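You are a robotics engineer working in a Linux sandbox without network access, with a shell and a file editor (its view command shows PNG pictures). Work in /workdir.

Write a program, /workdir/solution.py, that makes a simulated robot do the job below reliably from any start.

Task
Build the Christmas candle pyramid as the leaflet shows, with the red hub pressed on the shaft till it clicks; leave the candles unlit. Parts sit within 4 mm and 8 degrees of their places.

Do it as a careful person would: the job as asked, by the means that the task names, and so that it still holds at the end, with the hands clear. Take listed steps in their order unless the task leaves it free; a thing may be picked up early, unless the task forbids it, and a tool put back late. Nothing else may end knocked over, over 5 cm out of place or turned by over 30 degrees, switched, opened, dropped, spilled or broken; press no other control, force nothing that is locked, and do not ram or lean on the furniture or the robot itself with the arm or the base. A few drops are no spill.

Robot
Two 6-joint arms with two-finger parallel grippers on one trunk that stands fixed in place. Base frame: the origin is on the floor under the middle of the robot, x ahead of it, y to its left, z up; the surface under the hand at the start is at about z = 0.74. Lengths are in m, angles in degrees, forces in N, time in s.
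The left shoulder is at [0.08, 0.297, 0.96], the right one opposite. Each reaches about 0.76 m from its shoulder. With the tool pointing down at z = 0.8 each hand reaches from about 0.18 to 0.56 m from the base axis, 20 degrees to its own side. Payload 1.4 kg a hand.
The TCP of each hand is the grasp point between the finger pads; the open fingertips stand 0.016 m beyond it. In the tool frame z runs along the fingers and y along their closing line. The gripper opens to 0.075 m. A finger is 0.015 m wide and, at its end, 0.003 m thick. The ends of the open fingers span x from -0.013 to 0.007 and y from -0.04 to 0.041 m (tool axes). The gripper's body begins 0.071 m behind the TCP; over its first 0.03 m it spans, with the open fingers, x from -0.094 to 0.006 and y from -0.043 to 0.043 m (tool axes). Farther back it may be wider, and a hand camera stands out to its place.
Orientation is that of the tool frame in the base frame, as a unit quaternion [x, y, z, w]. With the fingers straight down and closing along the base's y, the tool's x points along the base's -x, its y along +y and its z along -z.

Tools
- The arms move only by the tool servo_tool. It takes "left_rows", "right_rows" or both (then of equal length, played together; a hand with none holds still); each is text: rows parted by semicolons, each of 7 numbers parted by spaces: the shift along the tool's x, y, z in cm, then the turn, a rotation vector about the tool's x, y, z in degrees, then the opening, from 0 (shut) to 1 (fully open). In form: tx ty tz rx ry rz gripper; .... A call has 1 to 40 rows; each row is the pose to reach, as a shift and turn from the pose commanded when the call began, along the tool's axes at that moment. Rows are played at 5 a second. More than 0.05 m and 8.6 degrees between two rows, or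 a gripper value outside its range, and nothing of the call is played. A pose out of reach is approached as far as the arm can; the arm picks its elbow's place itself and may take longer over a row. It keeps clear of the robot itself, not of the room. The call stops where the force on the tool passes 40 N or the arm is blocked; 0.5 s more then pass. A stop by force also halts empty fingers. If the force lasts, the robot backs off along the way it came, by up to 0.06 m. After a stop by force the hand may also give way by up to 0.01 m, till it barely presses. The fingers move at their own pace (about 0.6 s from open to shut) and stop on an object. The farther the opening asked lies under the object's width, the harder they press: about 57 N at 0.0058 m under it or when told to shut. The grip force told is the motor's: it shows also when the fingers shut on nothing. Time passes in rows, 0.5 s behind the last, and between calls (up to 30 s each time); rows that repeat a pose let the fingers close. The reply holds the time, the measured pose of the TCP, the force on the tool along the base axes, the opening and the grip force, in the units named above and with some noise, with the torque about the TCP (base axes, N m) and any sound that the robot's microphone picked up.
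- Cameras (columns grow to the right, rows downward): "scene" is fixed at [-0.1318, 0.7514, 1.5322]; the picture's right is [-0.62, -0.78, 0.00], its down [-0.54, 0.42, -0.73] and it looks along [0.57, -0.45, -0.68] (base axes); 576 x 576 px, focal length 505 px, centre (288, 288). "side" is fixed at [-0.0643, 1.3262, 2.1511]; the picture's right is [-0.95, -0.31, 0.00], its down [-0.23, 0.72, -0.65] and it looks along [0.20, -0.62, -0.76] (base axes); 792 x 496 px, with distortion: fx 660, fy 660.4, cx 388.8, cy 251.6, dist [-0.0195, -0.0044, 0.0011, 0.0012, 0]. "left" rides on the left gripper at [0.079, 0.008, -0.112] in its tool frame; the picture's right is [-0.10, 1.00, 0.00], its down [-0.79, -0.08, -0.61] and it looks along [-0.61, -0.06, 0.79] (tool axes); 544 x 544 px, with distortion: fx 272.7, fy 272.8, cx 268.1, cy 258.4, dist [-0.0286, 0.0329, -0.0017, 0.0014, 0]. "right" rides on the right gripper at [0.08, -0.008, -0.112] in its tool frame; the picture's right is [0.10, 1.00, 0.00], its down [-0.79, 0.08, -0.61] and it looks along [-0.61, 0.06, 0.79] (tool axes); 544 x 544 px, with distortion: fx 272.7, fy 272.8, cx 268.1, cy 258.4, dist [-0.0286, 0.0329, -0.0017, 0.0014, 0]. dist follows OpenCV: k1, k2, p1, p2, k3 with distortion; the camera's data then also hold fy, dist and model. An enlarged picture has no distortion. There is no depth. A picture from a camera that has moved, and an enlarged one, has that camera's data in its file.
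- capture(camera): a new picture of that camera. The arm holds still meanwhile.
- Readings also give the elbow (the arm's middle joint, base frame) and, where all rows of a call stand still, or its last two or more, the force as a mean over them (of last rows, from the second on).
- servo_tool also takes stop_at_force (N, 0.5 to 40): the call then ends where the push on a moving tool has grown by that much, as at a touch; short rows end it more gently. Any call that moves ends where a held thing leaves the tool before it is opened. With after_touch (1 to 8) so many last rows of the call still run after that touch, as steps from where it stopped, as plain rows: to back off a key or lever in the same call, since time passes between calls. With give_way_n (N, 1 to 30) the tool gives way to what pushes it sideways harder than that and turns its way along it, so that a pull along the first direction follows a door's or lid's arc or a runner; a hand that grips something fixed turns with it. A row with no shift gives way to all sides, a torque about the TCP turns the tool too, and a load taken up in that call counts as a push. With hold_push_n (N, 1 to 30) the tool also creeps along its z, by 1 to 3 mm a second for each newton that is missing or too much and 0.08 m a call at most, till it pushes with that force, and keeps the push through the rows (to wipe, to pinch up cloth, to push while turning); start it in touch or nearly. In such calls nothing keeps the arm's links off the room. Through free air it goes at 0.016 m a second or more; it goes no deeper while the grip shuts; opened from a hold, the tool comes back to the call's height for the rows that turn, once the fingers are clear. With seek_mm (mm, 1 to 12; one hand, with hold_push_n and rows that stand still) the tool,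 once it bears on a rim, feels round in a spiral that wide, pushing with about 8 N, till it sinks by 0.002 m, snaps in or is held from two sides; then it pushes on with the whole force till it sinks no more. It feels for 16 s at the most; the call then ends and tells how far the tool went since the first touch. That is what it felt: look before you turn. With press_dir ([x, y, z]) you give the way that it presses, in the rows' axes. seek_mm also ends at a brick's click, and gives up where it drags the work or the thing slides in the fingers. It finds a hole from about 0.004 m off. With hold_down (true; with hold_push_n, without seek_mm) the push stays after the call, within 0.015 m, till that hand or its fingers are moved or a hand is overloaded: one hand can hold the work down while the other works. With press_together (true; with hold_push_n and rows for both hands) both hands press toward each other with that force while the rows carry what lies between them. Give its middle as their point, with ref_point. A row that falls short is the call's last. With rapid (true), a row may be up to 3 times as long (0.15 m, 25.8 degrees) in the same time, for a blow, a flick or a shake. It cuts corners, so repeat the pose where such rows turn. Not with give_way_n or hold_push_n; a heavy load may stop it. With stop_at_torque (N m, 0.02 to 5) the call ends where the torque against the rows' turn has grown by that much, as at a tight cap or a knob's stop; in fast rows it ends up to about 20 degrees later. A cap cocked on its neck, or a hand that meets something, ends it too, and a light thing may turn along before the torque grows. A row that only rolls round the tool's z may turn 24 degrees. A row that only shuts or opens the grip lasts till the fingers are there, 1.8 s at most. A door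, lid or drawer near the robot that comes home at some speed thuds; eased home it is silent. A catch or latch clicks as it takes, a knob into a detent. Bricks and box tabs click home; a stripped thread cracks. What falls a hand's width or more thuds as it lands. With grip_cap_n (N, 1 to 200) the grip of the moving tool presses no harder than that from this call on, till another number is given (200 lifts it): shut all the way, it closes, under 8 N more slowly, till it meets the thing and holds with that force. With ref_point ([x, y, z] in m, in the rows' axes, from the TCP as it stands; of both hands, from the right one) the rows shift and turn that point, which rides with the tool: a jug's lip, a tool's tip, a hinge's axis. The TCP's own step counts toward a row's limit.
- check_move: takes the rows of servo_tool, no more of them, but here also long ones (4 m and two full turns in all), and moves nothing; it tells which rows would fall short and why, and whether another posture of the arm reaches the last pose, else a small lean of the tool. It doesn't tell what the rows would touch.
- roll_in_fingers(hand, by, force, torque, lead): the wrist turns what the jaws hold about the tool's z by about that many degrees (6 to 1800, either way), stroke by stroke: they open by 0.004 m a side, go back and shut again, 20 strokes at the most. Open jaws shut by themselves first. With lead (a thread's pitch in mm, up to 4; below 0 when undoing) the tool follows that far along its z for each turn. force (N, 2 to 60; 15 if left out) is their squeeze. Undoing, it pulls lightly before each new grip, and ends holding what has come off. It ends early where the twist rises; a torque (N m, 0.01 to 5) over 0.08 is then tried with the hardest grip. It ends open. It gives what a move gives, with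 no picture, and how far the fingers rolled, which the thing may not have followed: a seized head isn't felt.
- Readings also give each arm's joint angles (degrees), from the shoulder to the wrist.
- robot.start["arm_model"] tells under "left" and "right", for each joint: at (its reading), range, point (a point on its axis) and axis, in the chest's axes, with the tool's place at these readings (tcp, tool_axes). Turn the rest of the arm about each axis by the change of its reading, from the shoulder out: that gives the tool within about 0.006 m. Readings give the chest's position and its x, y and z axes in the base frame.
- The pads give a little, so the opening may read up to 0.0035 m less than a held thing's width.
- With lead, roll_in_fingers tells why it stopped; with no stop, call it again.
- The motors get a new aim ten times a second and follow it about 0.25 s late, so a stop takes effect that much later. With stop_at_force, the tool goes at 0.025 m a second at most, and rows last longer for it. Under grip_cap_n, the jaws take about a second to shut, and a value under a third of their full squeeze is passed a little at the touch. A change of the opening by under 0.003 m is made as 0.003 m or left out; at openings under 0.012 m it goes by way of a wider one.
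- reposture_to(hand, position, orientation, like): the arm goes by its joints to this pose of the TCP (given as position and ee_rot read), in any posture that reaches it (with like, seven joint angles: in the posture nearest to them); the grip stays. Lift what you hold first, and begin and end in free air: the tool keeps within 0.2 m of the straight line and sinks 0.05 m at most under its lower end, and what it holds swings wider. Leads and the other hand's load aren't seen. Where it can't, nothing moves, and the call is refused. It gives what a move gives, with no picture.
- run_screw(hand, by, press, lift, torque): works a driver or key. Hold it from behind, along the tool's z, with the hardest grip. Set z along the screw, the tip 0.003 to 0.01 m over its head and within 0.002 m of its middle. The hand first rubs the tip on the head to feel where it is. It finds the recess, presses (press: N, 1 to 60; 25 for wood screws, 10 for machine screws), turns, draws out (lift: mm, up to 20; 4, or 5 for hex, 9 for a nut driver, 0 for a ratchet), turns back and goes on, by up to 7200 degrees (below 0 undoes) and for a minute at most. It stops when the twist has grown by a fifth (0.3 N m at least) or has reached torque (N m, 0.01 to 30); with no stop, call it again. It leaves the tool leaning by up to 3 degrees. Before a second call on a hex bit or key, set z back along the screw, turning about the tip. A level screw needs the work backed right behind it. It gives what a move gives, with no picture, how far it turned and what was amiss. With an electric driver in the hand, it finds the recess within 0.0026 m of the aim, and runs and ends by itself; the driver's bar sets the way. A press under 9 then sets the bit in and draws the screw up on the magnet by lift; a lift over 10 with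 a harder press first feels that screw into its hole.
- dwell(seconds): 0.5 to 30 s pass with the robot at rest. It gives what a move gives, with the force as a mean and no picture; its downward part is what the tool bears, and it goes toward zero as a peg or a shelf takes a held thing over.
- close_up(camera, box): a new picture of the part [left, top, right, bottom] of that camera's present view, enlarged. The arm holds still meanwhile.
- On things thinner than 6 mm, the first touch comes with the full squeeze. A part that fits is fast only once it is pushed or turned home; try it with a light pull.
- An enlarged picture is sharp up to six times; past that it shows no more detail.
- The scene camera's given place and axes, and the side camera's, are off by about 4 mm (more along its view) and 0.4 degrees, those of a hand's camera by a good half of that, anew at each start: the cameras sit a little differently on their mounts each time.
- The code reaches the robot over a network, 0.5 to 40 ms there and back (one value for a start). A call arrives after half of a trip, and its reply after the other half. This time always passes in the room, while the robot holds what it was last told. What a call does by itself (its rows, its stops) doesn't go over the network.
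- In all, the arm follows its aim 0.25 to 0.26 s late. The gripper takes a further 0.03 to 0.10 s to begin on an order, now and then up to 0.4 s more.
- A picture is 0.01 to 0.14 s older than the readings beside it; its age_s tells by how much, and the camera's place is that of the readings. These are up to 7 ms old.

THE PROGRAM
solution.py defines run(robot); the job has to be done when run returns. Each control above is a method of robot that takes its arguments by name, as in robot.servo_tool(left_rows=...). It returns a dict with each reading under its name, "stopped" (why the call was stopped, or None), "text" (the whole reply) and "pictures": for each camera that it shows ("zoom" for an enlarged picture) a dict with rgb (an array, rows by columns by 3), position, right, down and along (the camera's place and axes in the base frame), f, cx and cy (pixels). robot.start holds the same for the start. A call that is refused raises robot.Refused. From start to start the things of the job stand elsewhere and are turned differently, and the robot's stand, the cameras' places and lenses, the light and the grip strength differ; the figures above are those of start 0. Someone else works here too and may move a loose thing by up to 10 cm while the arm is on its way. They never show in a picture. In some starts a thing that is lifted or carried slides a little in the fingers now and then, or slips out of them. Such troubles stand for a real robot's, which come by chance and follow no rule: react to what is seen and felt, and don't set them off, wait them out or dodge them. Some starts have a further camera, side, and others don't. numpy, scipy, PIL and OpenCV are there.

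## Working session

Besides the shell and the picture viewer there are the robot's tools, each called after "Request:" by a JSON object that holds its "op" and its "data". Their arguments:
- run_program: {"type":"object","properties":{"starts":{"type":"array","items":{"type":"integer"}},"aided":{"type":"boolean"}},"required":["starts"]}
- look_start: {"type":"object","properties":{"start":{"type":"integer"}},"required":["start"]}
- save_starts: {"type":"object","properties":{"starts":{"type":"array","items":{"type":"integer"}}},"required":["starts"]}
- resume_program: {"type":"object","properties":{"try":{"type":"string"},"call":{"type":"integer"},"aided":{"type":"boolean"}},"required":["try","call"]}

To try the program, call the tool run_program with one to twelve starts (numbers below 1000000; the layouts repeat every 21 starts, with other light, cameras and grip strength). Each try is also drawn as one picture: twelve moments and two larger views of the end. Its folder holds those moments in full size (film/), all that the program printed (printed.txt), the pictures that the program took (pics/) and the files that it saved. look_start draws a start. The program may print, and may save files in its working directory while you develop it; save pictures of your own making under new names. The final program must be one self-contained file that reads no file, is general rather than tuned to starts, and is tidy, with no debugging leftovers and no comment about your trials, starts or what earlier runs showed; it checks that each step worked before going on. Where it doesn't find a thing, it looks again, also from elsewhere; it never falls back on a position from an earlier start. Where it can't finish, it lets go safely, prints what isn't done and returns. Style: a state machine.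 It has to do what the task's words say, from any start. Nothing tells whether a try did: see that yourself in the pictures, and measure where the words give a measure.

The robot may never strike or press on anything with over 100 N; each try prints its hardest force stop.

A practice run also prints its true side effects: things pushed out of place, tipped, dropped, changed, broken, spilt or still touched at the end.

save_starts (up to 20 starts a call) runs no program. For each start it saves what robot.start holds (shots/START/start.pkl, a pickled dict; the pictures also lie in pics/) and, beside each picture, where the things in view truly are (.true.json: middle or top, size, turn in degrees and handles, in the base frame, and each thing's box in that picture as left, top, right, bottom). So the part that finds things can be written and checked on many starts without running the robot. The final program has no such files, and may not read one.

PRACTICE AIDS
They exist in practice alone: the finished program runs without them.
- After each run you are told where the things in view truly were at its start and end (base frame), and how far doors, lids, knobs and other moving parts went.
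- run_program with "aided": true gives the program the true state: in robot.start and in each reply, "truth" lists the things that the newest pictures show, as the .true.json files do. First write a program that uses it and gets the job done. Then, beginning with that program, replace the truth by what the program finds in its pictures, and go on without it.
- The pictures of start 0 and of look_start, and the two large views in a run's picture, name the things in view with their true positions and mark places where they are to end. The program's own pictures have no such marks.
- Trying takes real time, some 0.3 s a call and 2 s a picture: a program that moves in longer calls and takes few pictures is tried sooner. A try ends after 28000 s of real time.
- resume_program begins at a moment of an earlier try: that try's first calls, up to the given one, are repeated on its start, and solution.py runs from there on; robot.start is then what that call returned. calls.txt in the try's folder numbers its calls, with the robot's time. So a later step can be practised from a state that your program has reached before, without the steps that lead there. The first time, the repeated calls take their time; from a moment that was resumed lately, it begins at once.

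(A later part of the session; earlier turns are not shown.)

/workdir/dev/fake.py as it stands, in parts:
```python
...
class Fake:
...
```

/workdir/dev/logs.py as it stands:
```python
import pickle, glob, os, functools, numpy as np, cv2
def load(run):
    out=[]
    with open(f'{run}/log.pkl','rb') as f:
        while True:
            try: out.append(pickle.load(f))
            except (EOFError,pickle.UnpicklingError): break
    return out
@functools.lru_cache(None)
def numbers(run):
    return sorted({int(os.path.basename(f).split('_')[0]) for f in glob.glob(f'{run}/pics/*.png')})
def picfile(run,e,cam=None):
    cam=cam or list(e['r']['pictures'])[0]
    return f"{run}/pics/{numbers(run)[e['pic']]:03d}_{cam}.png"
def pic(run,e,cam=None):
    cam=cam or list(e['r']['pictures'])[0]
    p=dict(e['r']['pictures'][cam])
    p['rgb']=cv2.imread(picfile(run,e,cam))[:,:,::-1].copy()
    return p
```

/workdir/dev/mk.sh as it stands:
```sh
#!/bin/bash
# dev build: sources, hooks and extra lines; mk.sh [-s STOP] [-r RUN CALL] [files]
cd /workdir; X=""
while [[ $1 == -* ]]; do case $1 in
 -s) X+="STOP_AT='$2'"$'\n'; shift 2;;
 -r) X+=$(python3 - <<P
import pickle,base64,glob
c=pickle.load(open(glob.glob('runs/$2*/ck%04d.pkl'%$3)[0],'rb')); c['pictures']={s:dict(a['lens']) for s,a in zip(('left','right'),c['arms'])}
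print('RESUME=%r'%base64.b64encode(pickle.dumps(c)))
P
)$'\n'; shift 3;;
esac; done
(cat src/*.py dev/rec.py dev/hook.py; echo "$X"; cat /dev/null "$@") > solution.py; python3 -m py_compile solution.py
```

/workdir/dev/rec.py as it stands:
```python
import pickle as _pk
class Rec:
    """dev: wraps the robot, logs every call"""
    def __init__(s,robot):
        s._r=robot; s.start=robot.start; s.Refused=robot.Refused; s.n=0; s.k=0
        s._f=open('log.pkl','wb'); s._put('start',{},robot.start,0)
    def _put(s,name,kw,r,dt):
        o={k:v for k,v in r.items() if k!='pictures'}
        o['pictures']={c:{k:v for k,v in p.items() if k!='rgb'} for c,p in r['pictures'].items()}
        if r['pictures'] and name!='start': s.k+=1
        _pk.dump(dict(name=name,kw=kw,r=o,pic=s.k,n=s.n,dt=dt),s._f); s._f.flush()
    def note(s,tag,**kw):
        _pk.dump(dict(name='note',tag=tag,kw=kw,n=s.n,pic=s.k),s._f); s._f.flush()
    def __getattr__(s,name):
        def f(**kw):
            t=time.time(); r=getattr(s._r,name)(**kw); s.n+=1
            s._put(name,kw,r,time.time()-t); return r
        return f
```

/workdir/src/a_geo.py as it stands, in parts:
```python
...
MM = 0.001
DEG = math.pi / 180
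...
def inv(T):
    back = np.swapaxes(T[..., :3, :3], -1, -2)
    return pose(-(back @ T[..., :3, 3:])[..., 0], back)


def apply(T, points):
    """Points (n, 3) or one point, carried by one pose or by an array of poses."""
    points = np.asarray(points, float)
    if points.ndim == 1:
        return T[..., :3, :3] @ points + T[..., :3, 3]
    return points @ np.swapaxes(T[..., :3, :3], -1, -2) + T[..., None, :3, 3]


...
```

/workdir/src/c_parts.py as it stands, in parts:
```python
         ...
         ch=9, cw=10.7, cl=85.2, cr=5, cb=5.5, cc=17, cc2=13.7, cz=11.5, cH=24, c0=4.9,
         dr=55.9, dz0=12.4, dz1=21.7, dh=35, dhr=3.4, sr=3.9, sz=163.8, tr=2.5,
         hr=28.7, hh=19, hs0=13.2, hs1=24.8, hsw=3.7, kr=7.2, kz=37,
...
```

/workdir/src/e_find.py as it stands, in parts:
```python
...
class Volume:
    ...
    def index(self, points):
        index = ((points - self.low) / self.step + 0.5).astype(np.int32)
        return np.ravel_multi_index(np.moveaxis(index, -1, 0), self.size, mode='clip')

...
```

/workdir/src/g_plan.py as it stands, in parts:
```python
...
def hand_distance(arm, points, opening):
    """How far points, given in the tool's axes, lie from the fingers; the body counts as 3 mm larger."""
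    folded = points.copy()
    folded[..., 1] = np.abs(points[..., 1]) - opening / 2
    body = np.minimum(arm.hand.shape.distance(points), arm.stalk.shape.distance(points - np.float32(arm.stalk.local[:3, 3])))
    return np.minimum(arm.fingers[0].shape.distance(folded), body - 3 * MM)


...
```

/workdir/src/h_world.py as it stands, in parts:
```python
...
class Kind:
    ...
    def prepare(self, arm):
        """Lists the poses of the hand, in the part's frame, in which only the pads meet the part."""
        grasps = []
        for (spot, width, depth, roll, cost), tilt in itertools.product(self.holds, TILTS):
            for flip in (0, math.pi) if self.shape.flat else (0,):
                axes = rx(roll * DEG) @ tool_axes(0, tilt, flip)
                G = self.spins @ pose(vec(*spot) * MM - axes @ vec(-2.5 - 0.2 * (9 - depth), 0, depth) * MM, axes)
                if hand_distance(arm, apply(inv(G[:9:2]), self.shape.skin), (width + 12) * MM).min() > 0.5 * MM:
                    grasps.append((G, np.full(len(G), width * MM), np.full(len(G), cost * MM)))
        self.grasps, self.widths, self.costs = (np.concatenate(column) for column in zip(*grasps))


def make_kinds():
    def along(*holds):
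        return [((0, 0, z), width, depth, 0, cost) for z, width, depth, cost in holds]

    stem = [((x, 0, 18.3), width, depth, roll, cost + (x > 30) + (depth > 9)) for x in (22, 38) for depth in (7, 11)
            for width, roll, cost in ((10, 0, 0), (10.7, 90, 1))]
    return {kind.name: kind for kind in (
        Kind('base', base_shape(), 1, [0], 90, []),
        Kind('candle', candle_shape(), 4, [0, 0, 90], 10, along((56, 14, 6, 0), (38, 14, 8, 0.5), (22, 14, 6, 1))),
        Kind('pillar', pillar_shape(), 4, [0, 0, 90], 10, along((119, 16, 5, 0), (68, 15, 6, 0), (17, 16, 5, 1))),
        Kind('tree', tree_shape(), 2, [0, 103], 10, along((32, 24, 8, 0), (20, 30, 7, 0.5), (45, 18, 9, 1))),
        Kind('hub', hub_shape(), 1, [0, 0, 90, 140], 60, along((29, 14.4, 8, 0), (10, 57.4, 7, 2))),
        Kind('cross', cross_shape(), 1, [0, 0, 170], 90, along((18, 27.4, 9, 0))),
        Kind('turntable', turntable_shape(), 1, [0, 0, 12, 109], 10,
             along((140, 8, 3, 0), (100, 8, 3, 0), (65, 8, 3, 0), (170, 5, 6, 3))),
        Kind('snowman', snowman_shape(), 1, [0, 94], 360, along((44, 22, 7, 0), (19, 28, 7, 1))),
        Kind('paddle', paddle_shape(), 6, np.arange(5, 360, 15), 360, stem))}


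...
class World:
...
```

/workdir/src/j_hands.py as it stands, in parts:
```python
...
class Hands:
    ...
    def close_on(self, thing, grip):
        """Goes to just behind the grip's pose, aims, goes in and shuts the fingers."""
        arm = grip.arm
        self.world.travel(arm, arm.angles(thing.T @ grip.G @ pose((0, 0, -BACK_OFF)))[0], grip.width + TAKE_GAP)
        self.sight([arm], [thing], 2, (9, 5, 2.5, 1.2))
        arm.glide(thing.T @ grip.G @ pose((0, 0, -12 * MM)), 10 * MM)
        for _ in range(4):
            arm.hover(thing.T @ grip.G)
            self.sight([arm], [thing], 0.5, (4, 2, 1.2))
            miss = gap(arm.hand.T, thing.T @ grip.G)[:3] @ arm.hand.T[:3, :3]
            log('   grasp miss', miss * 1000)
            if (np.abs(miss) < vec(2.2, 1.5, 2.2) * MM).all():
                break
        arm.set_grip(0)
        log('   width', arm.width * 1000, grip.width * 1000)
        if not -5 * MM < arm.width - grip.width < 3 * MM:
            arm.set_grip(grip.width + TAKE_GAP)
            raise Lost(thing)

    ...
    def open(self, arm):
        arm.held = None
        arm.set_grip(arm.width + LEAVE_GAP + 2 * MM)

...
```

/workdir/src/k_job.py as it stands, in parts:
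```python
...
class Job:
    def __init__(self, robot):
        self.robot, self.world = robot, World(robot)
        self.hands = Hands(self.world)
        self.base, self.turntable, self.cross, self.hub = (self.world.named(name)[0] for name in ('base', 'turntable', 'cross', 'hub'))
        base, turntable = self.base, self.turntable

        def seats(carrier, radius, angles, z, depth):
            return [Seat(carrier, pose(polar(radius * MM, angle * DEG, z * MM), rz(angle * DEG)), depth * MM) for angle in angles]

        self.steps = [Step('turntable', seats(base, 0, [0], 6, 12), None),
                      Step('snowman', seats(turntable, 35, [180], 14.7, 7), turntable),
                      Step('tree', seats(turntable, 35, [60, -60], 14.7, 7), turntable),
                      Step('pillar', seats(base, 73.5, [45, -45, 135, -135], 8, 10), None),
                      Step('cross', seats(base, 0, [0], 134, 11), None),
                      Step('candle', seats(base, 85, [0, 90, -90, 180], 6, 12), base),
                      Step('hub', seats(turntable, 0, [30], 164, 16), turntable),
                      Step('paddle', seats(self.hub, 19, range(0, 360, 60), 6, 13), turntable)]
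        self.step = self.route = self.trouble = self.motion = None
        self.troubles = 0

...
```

View /workdir/runs/024_start6/film.png

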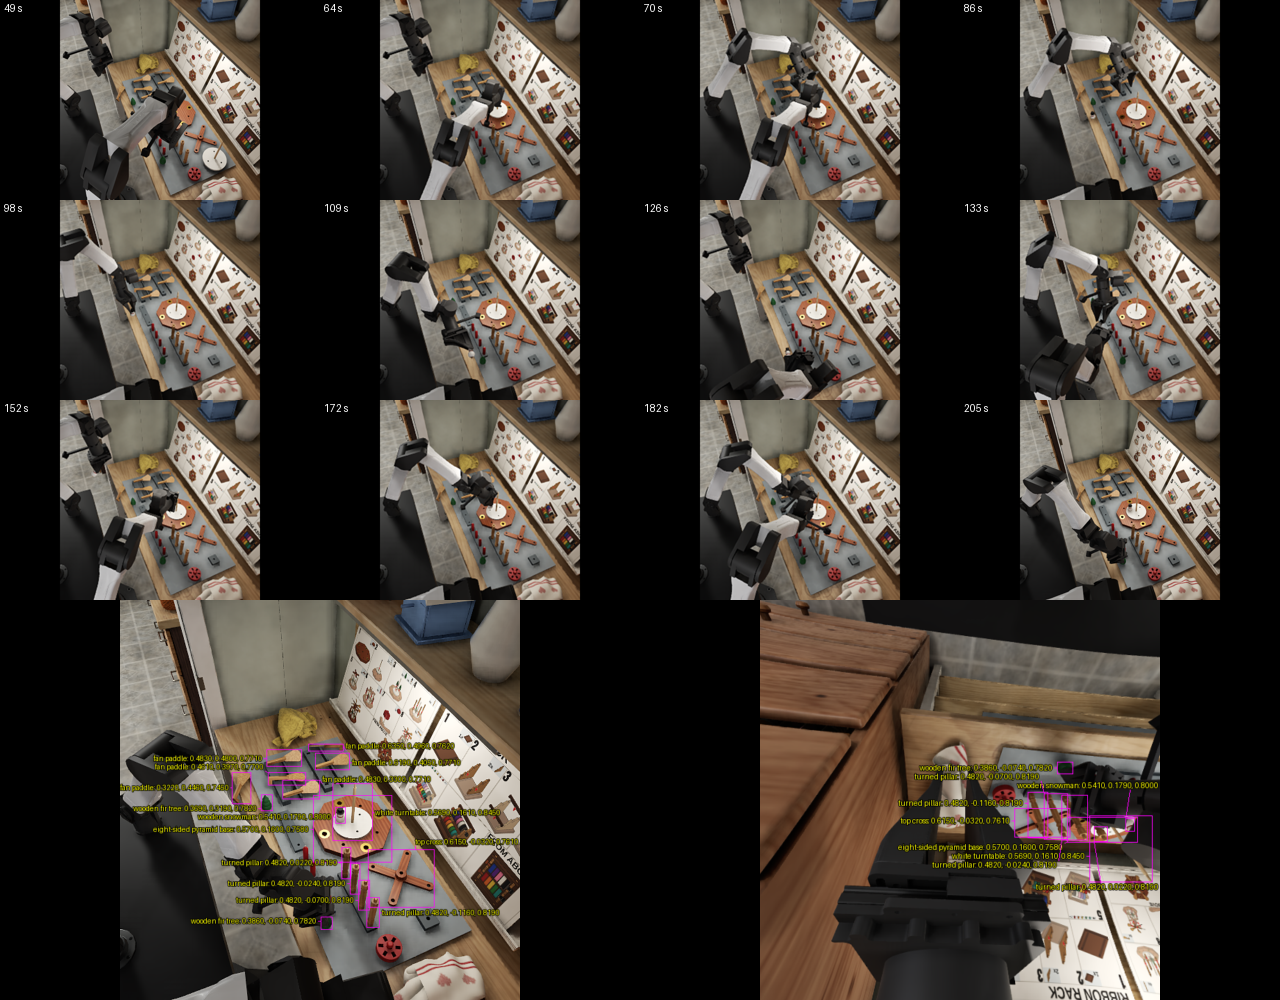

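```bash
cd /workdir && cat > dev/ed.py <<'E'
def sub(f,a,b):
    f='/workdir/'+f; s=open(f).read(); assert s.count(a)==1,(f,a,s.count(a)); open(f,'w').write(s.replace(a,b))
def between(f,a,b,new):
    f='/workdir/'+f; s=open(f).read(); i=s.index(a); j=s.index(b,i) if b else len(s); open(f,'w').write(s[:i]+new+s[j:])
A,B,C,Dd,E,F,G,H,I,J,K=('src/'+n+'.py' for n in 'a_geo b_shape c_parts d_see e_find f_arm g_plan h_world i_grips j_hands k_job'.split())
E
cd dev && python3 - <<'E'
from ed import *
sub(C,"dz0=12.4, dz1=21.7","dz0=13.9, dz1=23.05")
sub(K,"[180], 14.7, 7)","[180], 16, 7)"); sub(K,"[60, -60], 14.7, 7)","[60, -60], 16, 7)")
sub(H,"""                if hand_distance(arm, apply(inv(G[:9:2]), self.shape.skin), (width + 12) * MM).min() > 0.5 * MM:
""","""                points = apply(inv(G[:9:2]), self.shape.skin)
                if min(hand_distance(arm, points, (width + extra) * MM).min() for extra in (4, 12)) > 0.5 * MM:
""")
sub(H,"along((32, 24, 8, 0), (20, 30, 7, 0.5), (45, 18, 9, 1))","along((34, 24, 9, 0.5), (20, 30, 7, 0), (47, 18, 10, 1))")
sub(J,"-5 * MM < arm.width - grip.width < 3 * MM","-5 * MM < arm.width - grip.width < 6 * MM")
E
python3 - <<'E'
from base import *
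from fake import Fake
w=World(Fake(0,False))
for k in w.kinds.values():
    if k.holds:
        n=len(k.spins); G=k.grasps[::n]; print(k.name,len(k.grasps))
        if not k.shape.flat:
            for wd,c in sorted(set(zip(k.widths[::n],k.costs[::n]))):
                i=(k.widths[::n]==wd)&(k.costs[::n]==c); print('   ',wd*1000,c*1000,np.round(np.arctan2(G[i,0,2],-G[i,2,2])/DEG).astype(int).tolist())
E
```

```text
candle 3240
    14.0 0.0 [-165, -150, -135, -120, -105, -90, -75, -60, -45, -30, -15, 0, 6, 12, 18, 24, 30, 36, 42, 48, 54, 60, 75, 90, 105, 120, 135, 150, 165, 180]
    14.0 0.5 [-165, -150, -135, -120, -105, -90, -75, -60, -45, -30, -15, 0, 6, 12, 18, 24, 30, 36, 42, 48, 54, 60, 75, 90, 105, 120, 135, 150, 165, 180]
    14.0 1.0 [-165, -150, -135, -120, -105, -90, -75, -60, -45, -30, -15, 0, 6, 12, 18, 24, 30, 36, 42, 48, 54, 60, 75, 90, 105, 120, 135, 150, 165, 180]
pillar 2448
    15.0 0.0 [-150, -135, -120, -105, -90, -75, -60, -45, -30, -15, 24, 30, 36, 42, 48, 54, 60, 75, 90, 105, 120, 135, 150, 165]
    16.0 0.0 [-120, -105, -90, -75, -60, -45, -30, -15, 0, 6, 12, 18, 24, 30, 36, 42, 48, 54, 60, 75, 90, 105, 120, 135, 150]
    16.0 1.0 [-165, -150, -135, -120, -105, -90, -75, -60, -45, -30, 60, 75, 90, 105, 120, 135, 150, 165, 180]
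tree 2124
    18.000000000000004 1.0 [-75, -60, -45, -30, -15, 0, 6, 12, 18, 24, 30, 36, 42, 48, 54, 60, 75, 90]
    24.0 0.5 [-60, -45, -30, -15, 0, 6, 12, 18, 24, 30, 90]
    30.0 0.0 [-165, -150, -135, -120, -105, -90, -75, -60, -45, -30, -15, 0, 6, 12, 18, 24, 30, 36, 42, 48, 54, 60, 75, 90, 105, 120, 135, 150, 165, 180]
hub 1368
    14.400000000000002 0.0 [-45, -30, -15, 0, 6, 12, 18, 90]
    57.4 2.0 [-165, -150, -135, -120, -105, -90, -75, -60, -45, -30, -15, 0, 6, 12, 18, 24, 30, 36, 42, 48, 54, 60, 75, 90, 105, 120, 135, 150, 165, 180]
cross 252
    27.400000000000002 0.0 [-45, -30, -15, 0, 6, 12, 18]
turntable 2412
    5.0 3.0 [-120, -105, -90, -75, -60, -45, -30, -15, 0, 6, 12, 18, 24, 30, 36, 42, 48, 54, 60, 75, 90, 105]
    8.0 0.0 [-105, -90, -75, -60, -45, -30, -15, 0, 6, 12, 18, 24, 30, 36, 42, 48, 54, 60, 75, 90, 105, 120, -90, -75, -60, -45, -30, -15, 42, 48, 54, 60, 75, 90, 105, 120, 135, -75, -60, -45, -30, 60, 75, 90, 105]
snowman 1908
    22.0 0.0 [-105, -90, -75, -60, -45, -30, -15, 0, 6, 12, 18, 24, 30, 36, 42, 48, 54, 60, 75, 90, 105, 120, 135]
    28.0 1.0 [-165, -150, -135, -120, -105, -90, -75, -60, -45, -30, -15, 0, 6, 12, 18, 24, 30, 36, 42, 48, 54, 60, 75, 90, 105, 120, 135, 150, 165, 180]
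paddle 298
```

```bash
cd /workdir && dev/mk.sh -s hub -r 024_start6 177 && echo ok
```

```text
ok
```

Request:
{"op": "resume_program", "data": {"try": "024_start6", "call": 177}}

```text
start 6: the program ran to its end; ended at 208 s after 18 calls; force stops 0; side effects: pyramid tree is still touched; picture: runs/025_start6/film.png
truly, at the start (base frame, m): eight-sided pyramid base middle [0.57, 0.16, 0.758], turned -90.0 degrees; white turntable middle [0.615, -0.159, 0.84], turned -90.0 degrees; wooden snowman middle [0.338, 0.232, 0.769], turned -125.0 degrees; wooden fir tree middle [0.369, 0.319, 0.782], turned -43.0 degrees; wooden fir tree middle [0.386, -0.074, 0.782], turned 1.0 degrees; turned pillar middle [0.482, 0.022, 0.819], turned -90.0 degrees; turned pillar middle [0.482, -0.024, 0.819], turned -90.0 degrees; turned pillar middle [0.482, -0.07, 0.819], turned -90.0 degrees; turned pillar middle [0.482, -0.116, 0.819], turned -90.0 degrees; top cross middle [0.615, -0.032, 0.761], turned -90.0 degrees; fan paddle middle [0.482, 0.48, 0.771], turned -90.0 degrees; fan paddle middle [0.322, 0.446, 0.745], turned -35.0 degrees; fan paddle middle [0.482, 0.33, 0.771], turned -90.0 degrees; fan paddle middle [0.635, 0.496, 0.762], turned 65.0 degrees; fan paddle middle [0.618, 0.405, 0.771], turned -90.0 degrees; fan paddle middle [0.461, 0.397, 0.77], turned -93.0 degrees
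truly, at the end (base frame, m): eight-sided pyramid base middle [0.57, 0.16, 0.758], turned -90.0 degrees; white turntable middle [0.571, 0.161, 0.845], turned -118.0 degrees; wooden snowman middle [0.584, 0.179, 0.79], turned -89.0 degrees; wooden fir tree middle [0.369, 0.319, 0.782], turned -43.0 degrees; wooden fir tree middle [0.388, -0.075, 0.806], turned 1.0 degrees; turned pillar middle [0.482, 0.022, 0.819], turned -90.0 degrees; turned pillar middle [0.482, -0.024, 0.819], turned -90.0 degrees; turned pillar middle [0.482, -0.07, 0.819], turned -90.0 degrees; turned pillar middle [0.482, -0.116, 0.819], turned -90.0 degrees; top cross middle [0.615, -0.032, 0.761], turned -90.0 degrees; fan paddle middle [0.483, 0.48, 0.771], turned -90.0 degrees; fan paddle middle [0.322, 0.446, 0.745], turned -35.0 degrees; fan paddle middle [0.482, 0.33, 0.771], turned -90.0 degrees; fan paddle middle [0.635, 0.496, 0.762], turned 65.0 degrees; fan paddle middle [0.619, 0.405, 0.771], turned -90.0 degrees; fan paddle middle [0.461, 0.397, 0.77], turned -93.0 degrees
seated 2 troubles 1 calls 195
```

```bash
cd /workdir && cut -c1-150 runs/025*/dev.txt; sed -n '175,179p' runs/024_start6/calls.txt | cut -c1-100;  sed -n '1,3p;175,179p' runs/025_start6/calls.txt | cut -c1-100; ls runs/025_start6/film
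```

```text
== choose call 177
== plan call 177
   route tree 10.5 [('left', 48, array([-1.,  2., 50.]))] turn 0 1.6s
== take call 177
     look 1 tray 0.72/418 | l  -0.5  -0.0  -0.2   0.0  -0.1  -0.3 m2
       tree      0.71/261   0.0   0.1  -1.7  -0.1   0.3   0.0 | sd   0.7   0.7   0.4   0.7   0.7   2.5
     look 2 tray 0.71/377 | l  -0.4   0.7  -0.3   0.1  -0.0  -0.1 m2
       tree      0.67/275  -0.2  -0.0  -0.1   0.1   0.1   0.0 | sd   0.5   0.6   0.3   0.5   0.5   2.5
   grasp miss [-0.91 -2.23  0.74]
     look 3 tray 0.72/385 | l  -0.1   0.3   0.1   0.0  -0.0  -0.1 m1
       tree      0.64/275  -0.3   0.1  -0.0   0.1   0.1  -0.0 | sd   0.4   0.5   0.2   0.5   0.4   2.6
   grasp miss [-0.01 -1.97  0.64]
     look 4 tray 0.71/382 | l   0.8   1.2  -0.2   0.1   0.0   0.1 m6
       tree      0.64/280  -0.3  -0.2   0.0   0.0   0.0  -0.0 | sd   0.4   0.5   0.2   0.4   0.4   2.6
   grasp miss [-0.5  -1.07 -1.14]
   width 16.2 18.000000000000004
     look 5 tray 0.73/327 | l  -0.6  -0.5  -0.4   0.0   0.0  -0.2 m3
       tree      0.60/270   0.2   1.0  -2.0  -0.5   5.3  -0.1 | sd   0.4   0.2   0.8   1.2   1.0   1.0
== plan call 195
   route tree 8.9 [] turn 0 0.0s
== put call 195
   put left lean 55 [31.62 15.62 23.14] 8.9
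!! trouble NoWay('no free way') 
== recover call 195
175 188.7 s capture
176 188.8 s close_up
177 188.8 s close_up
178 195.5 s servo_tool
179 199.5 s servo_tool
1 2.9 s servo_tool
2 4.5 s servo_tool
3 5.6 s servo_tool
175 189.4 s capture
176 189.5 s close_up
177 189.5 s close_up
178 196.9 s servo_tool
179 200.5 s servo_tool
00_49s.png
01_64s.png
02_70s.png
03_86s.png
04_98s.png
05_115s.png
06_126s.png
07_144s.png
08_163s.png
09_183s.png
10_197s.png
11_208s.png
```

View /workdir/runs/025_start6/film.png

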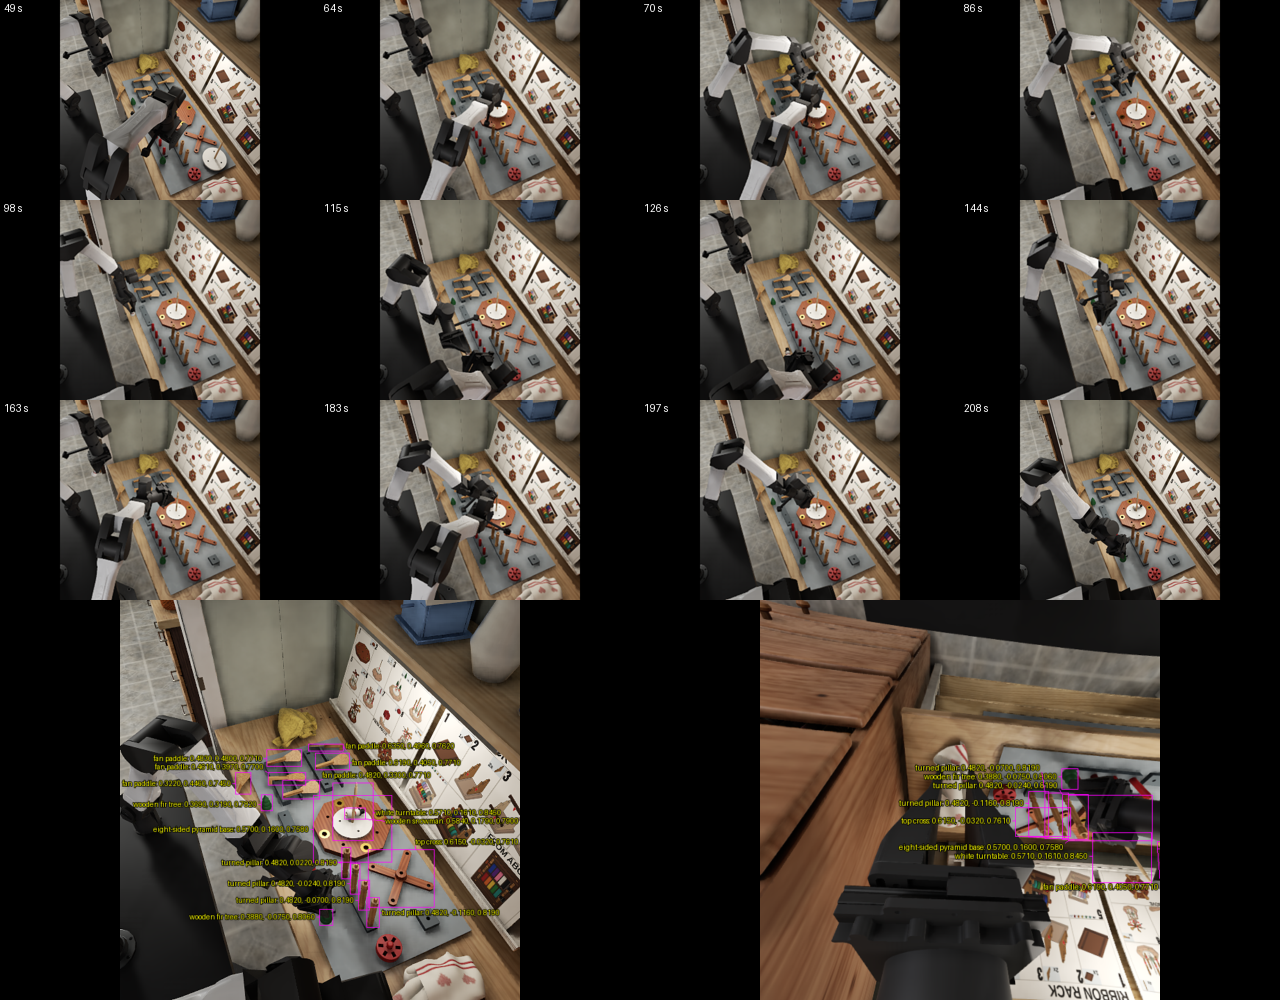

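```bash
cd /workdir && paste <(cut -d' ' -f1,2,4 runs/024_start6/calls.txt) <(cut -d' ' -f2 runs/025_start6/calls.txt) <(cut -d' ' -f2 runs/020_start6/calls.txt) | awk '{d=$4-$2; if (NR<178 && (d-p>0.11||d-p<-0.11)) print $0, d; p=d}' | head -20; sed -n '43,46p' runs/02[0-5]_start6/calls.txt | head; for r in 021 022 023 024 025; do sed -n '43,44p' runs/${r}_start6/calls.txt | tr '\n' ' '; echo; done
```

```text
113 117.3 servo_tool	117.9	 0.6
130 136.4 servo_tool	136.8	 0.4
134 143.8 servo_tool	144.5	 0.7
43 49.5 s close_up
1 2.9 s servo_tool
2 4.5 s servo_tool
3 5.6 s servo_tool
43 49.5 s close_up 44 53.6 s servo_tool 
43 49.5 s close_up 44 53.6 s servo_tool 
43 49.5 s close_up 44 53.6 s servo_tool 
43 49.5 s close_up 44 53.5 s servo_tool 
43 49.5 s close_up 44 53.5 s servo_tool 
```

```bash
cd /workdir && dev/mk.sh -s turntable
```

```text
(no output)
```

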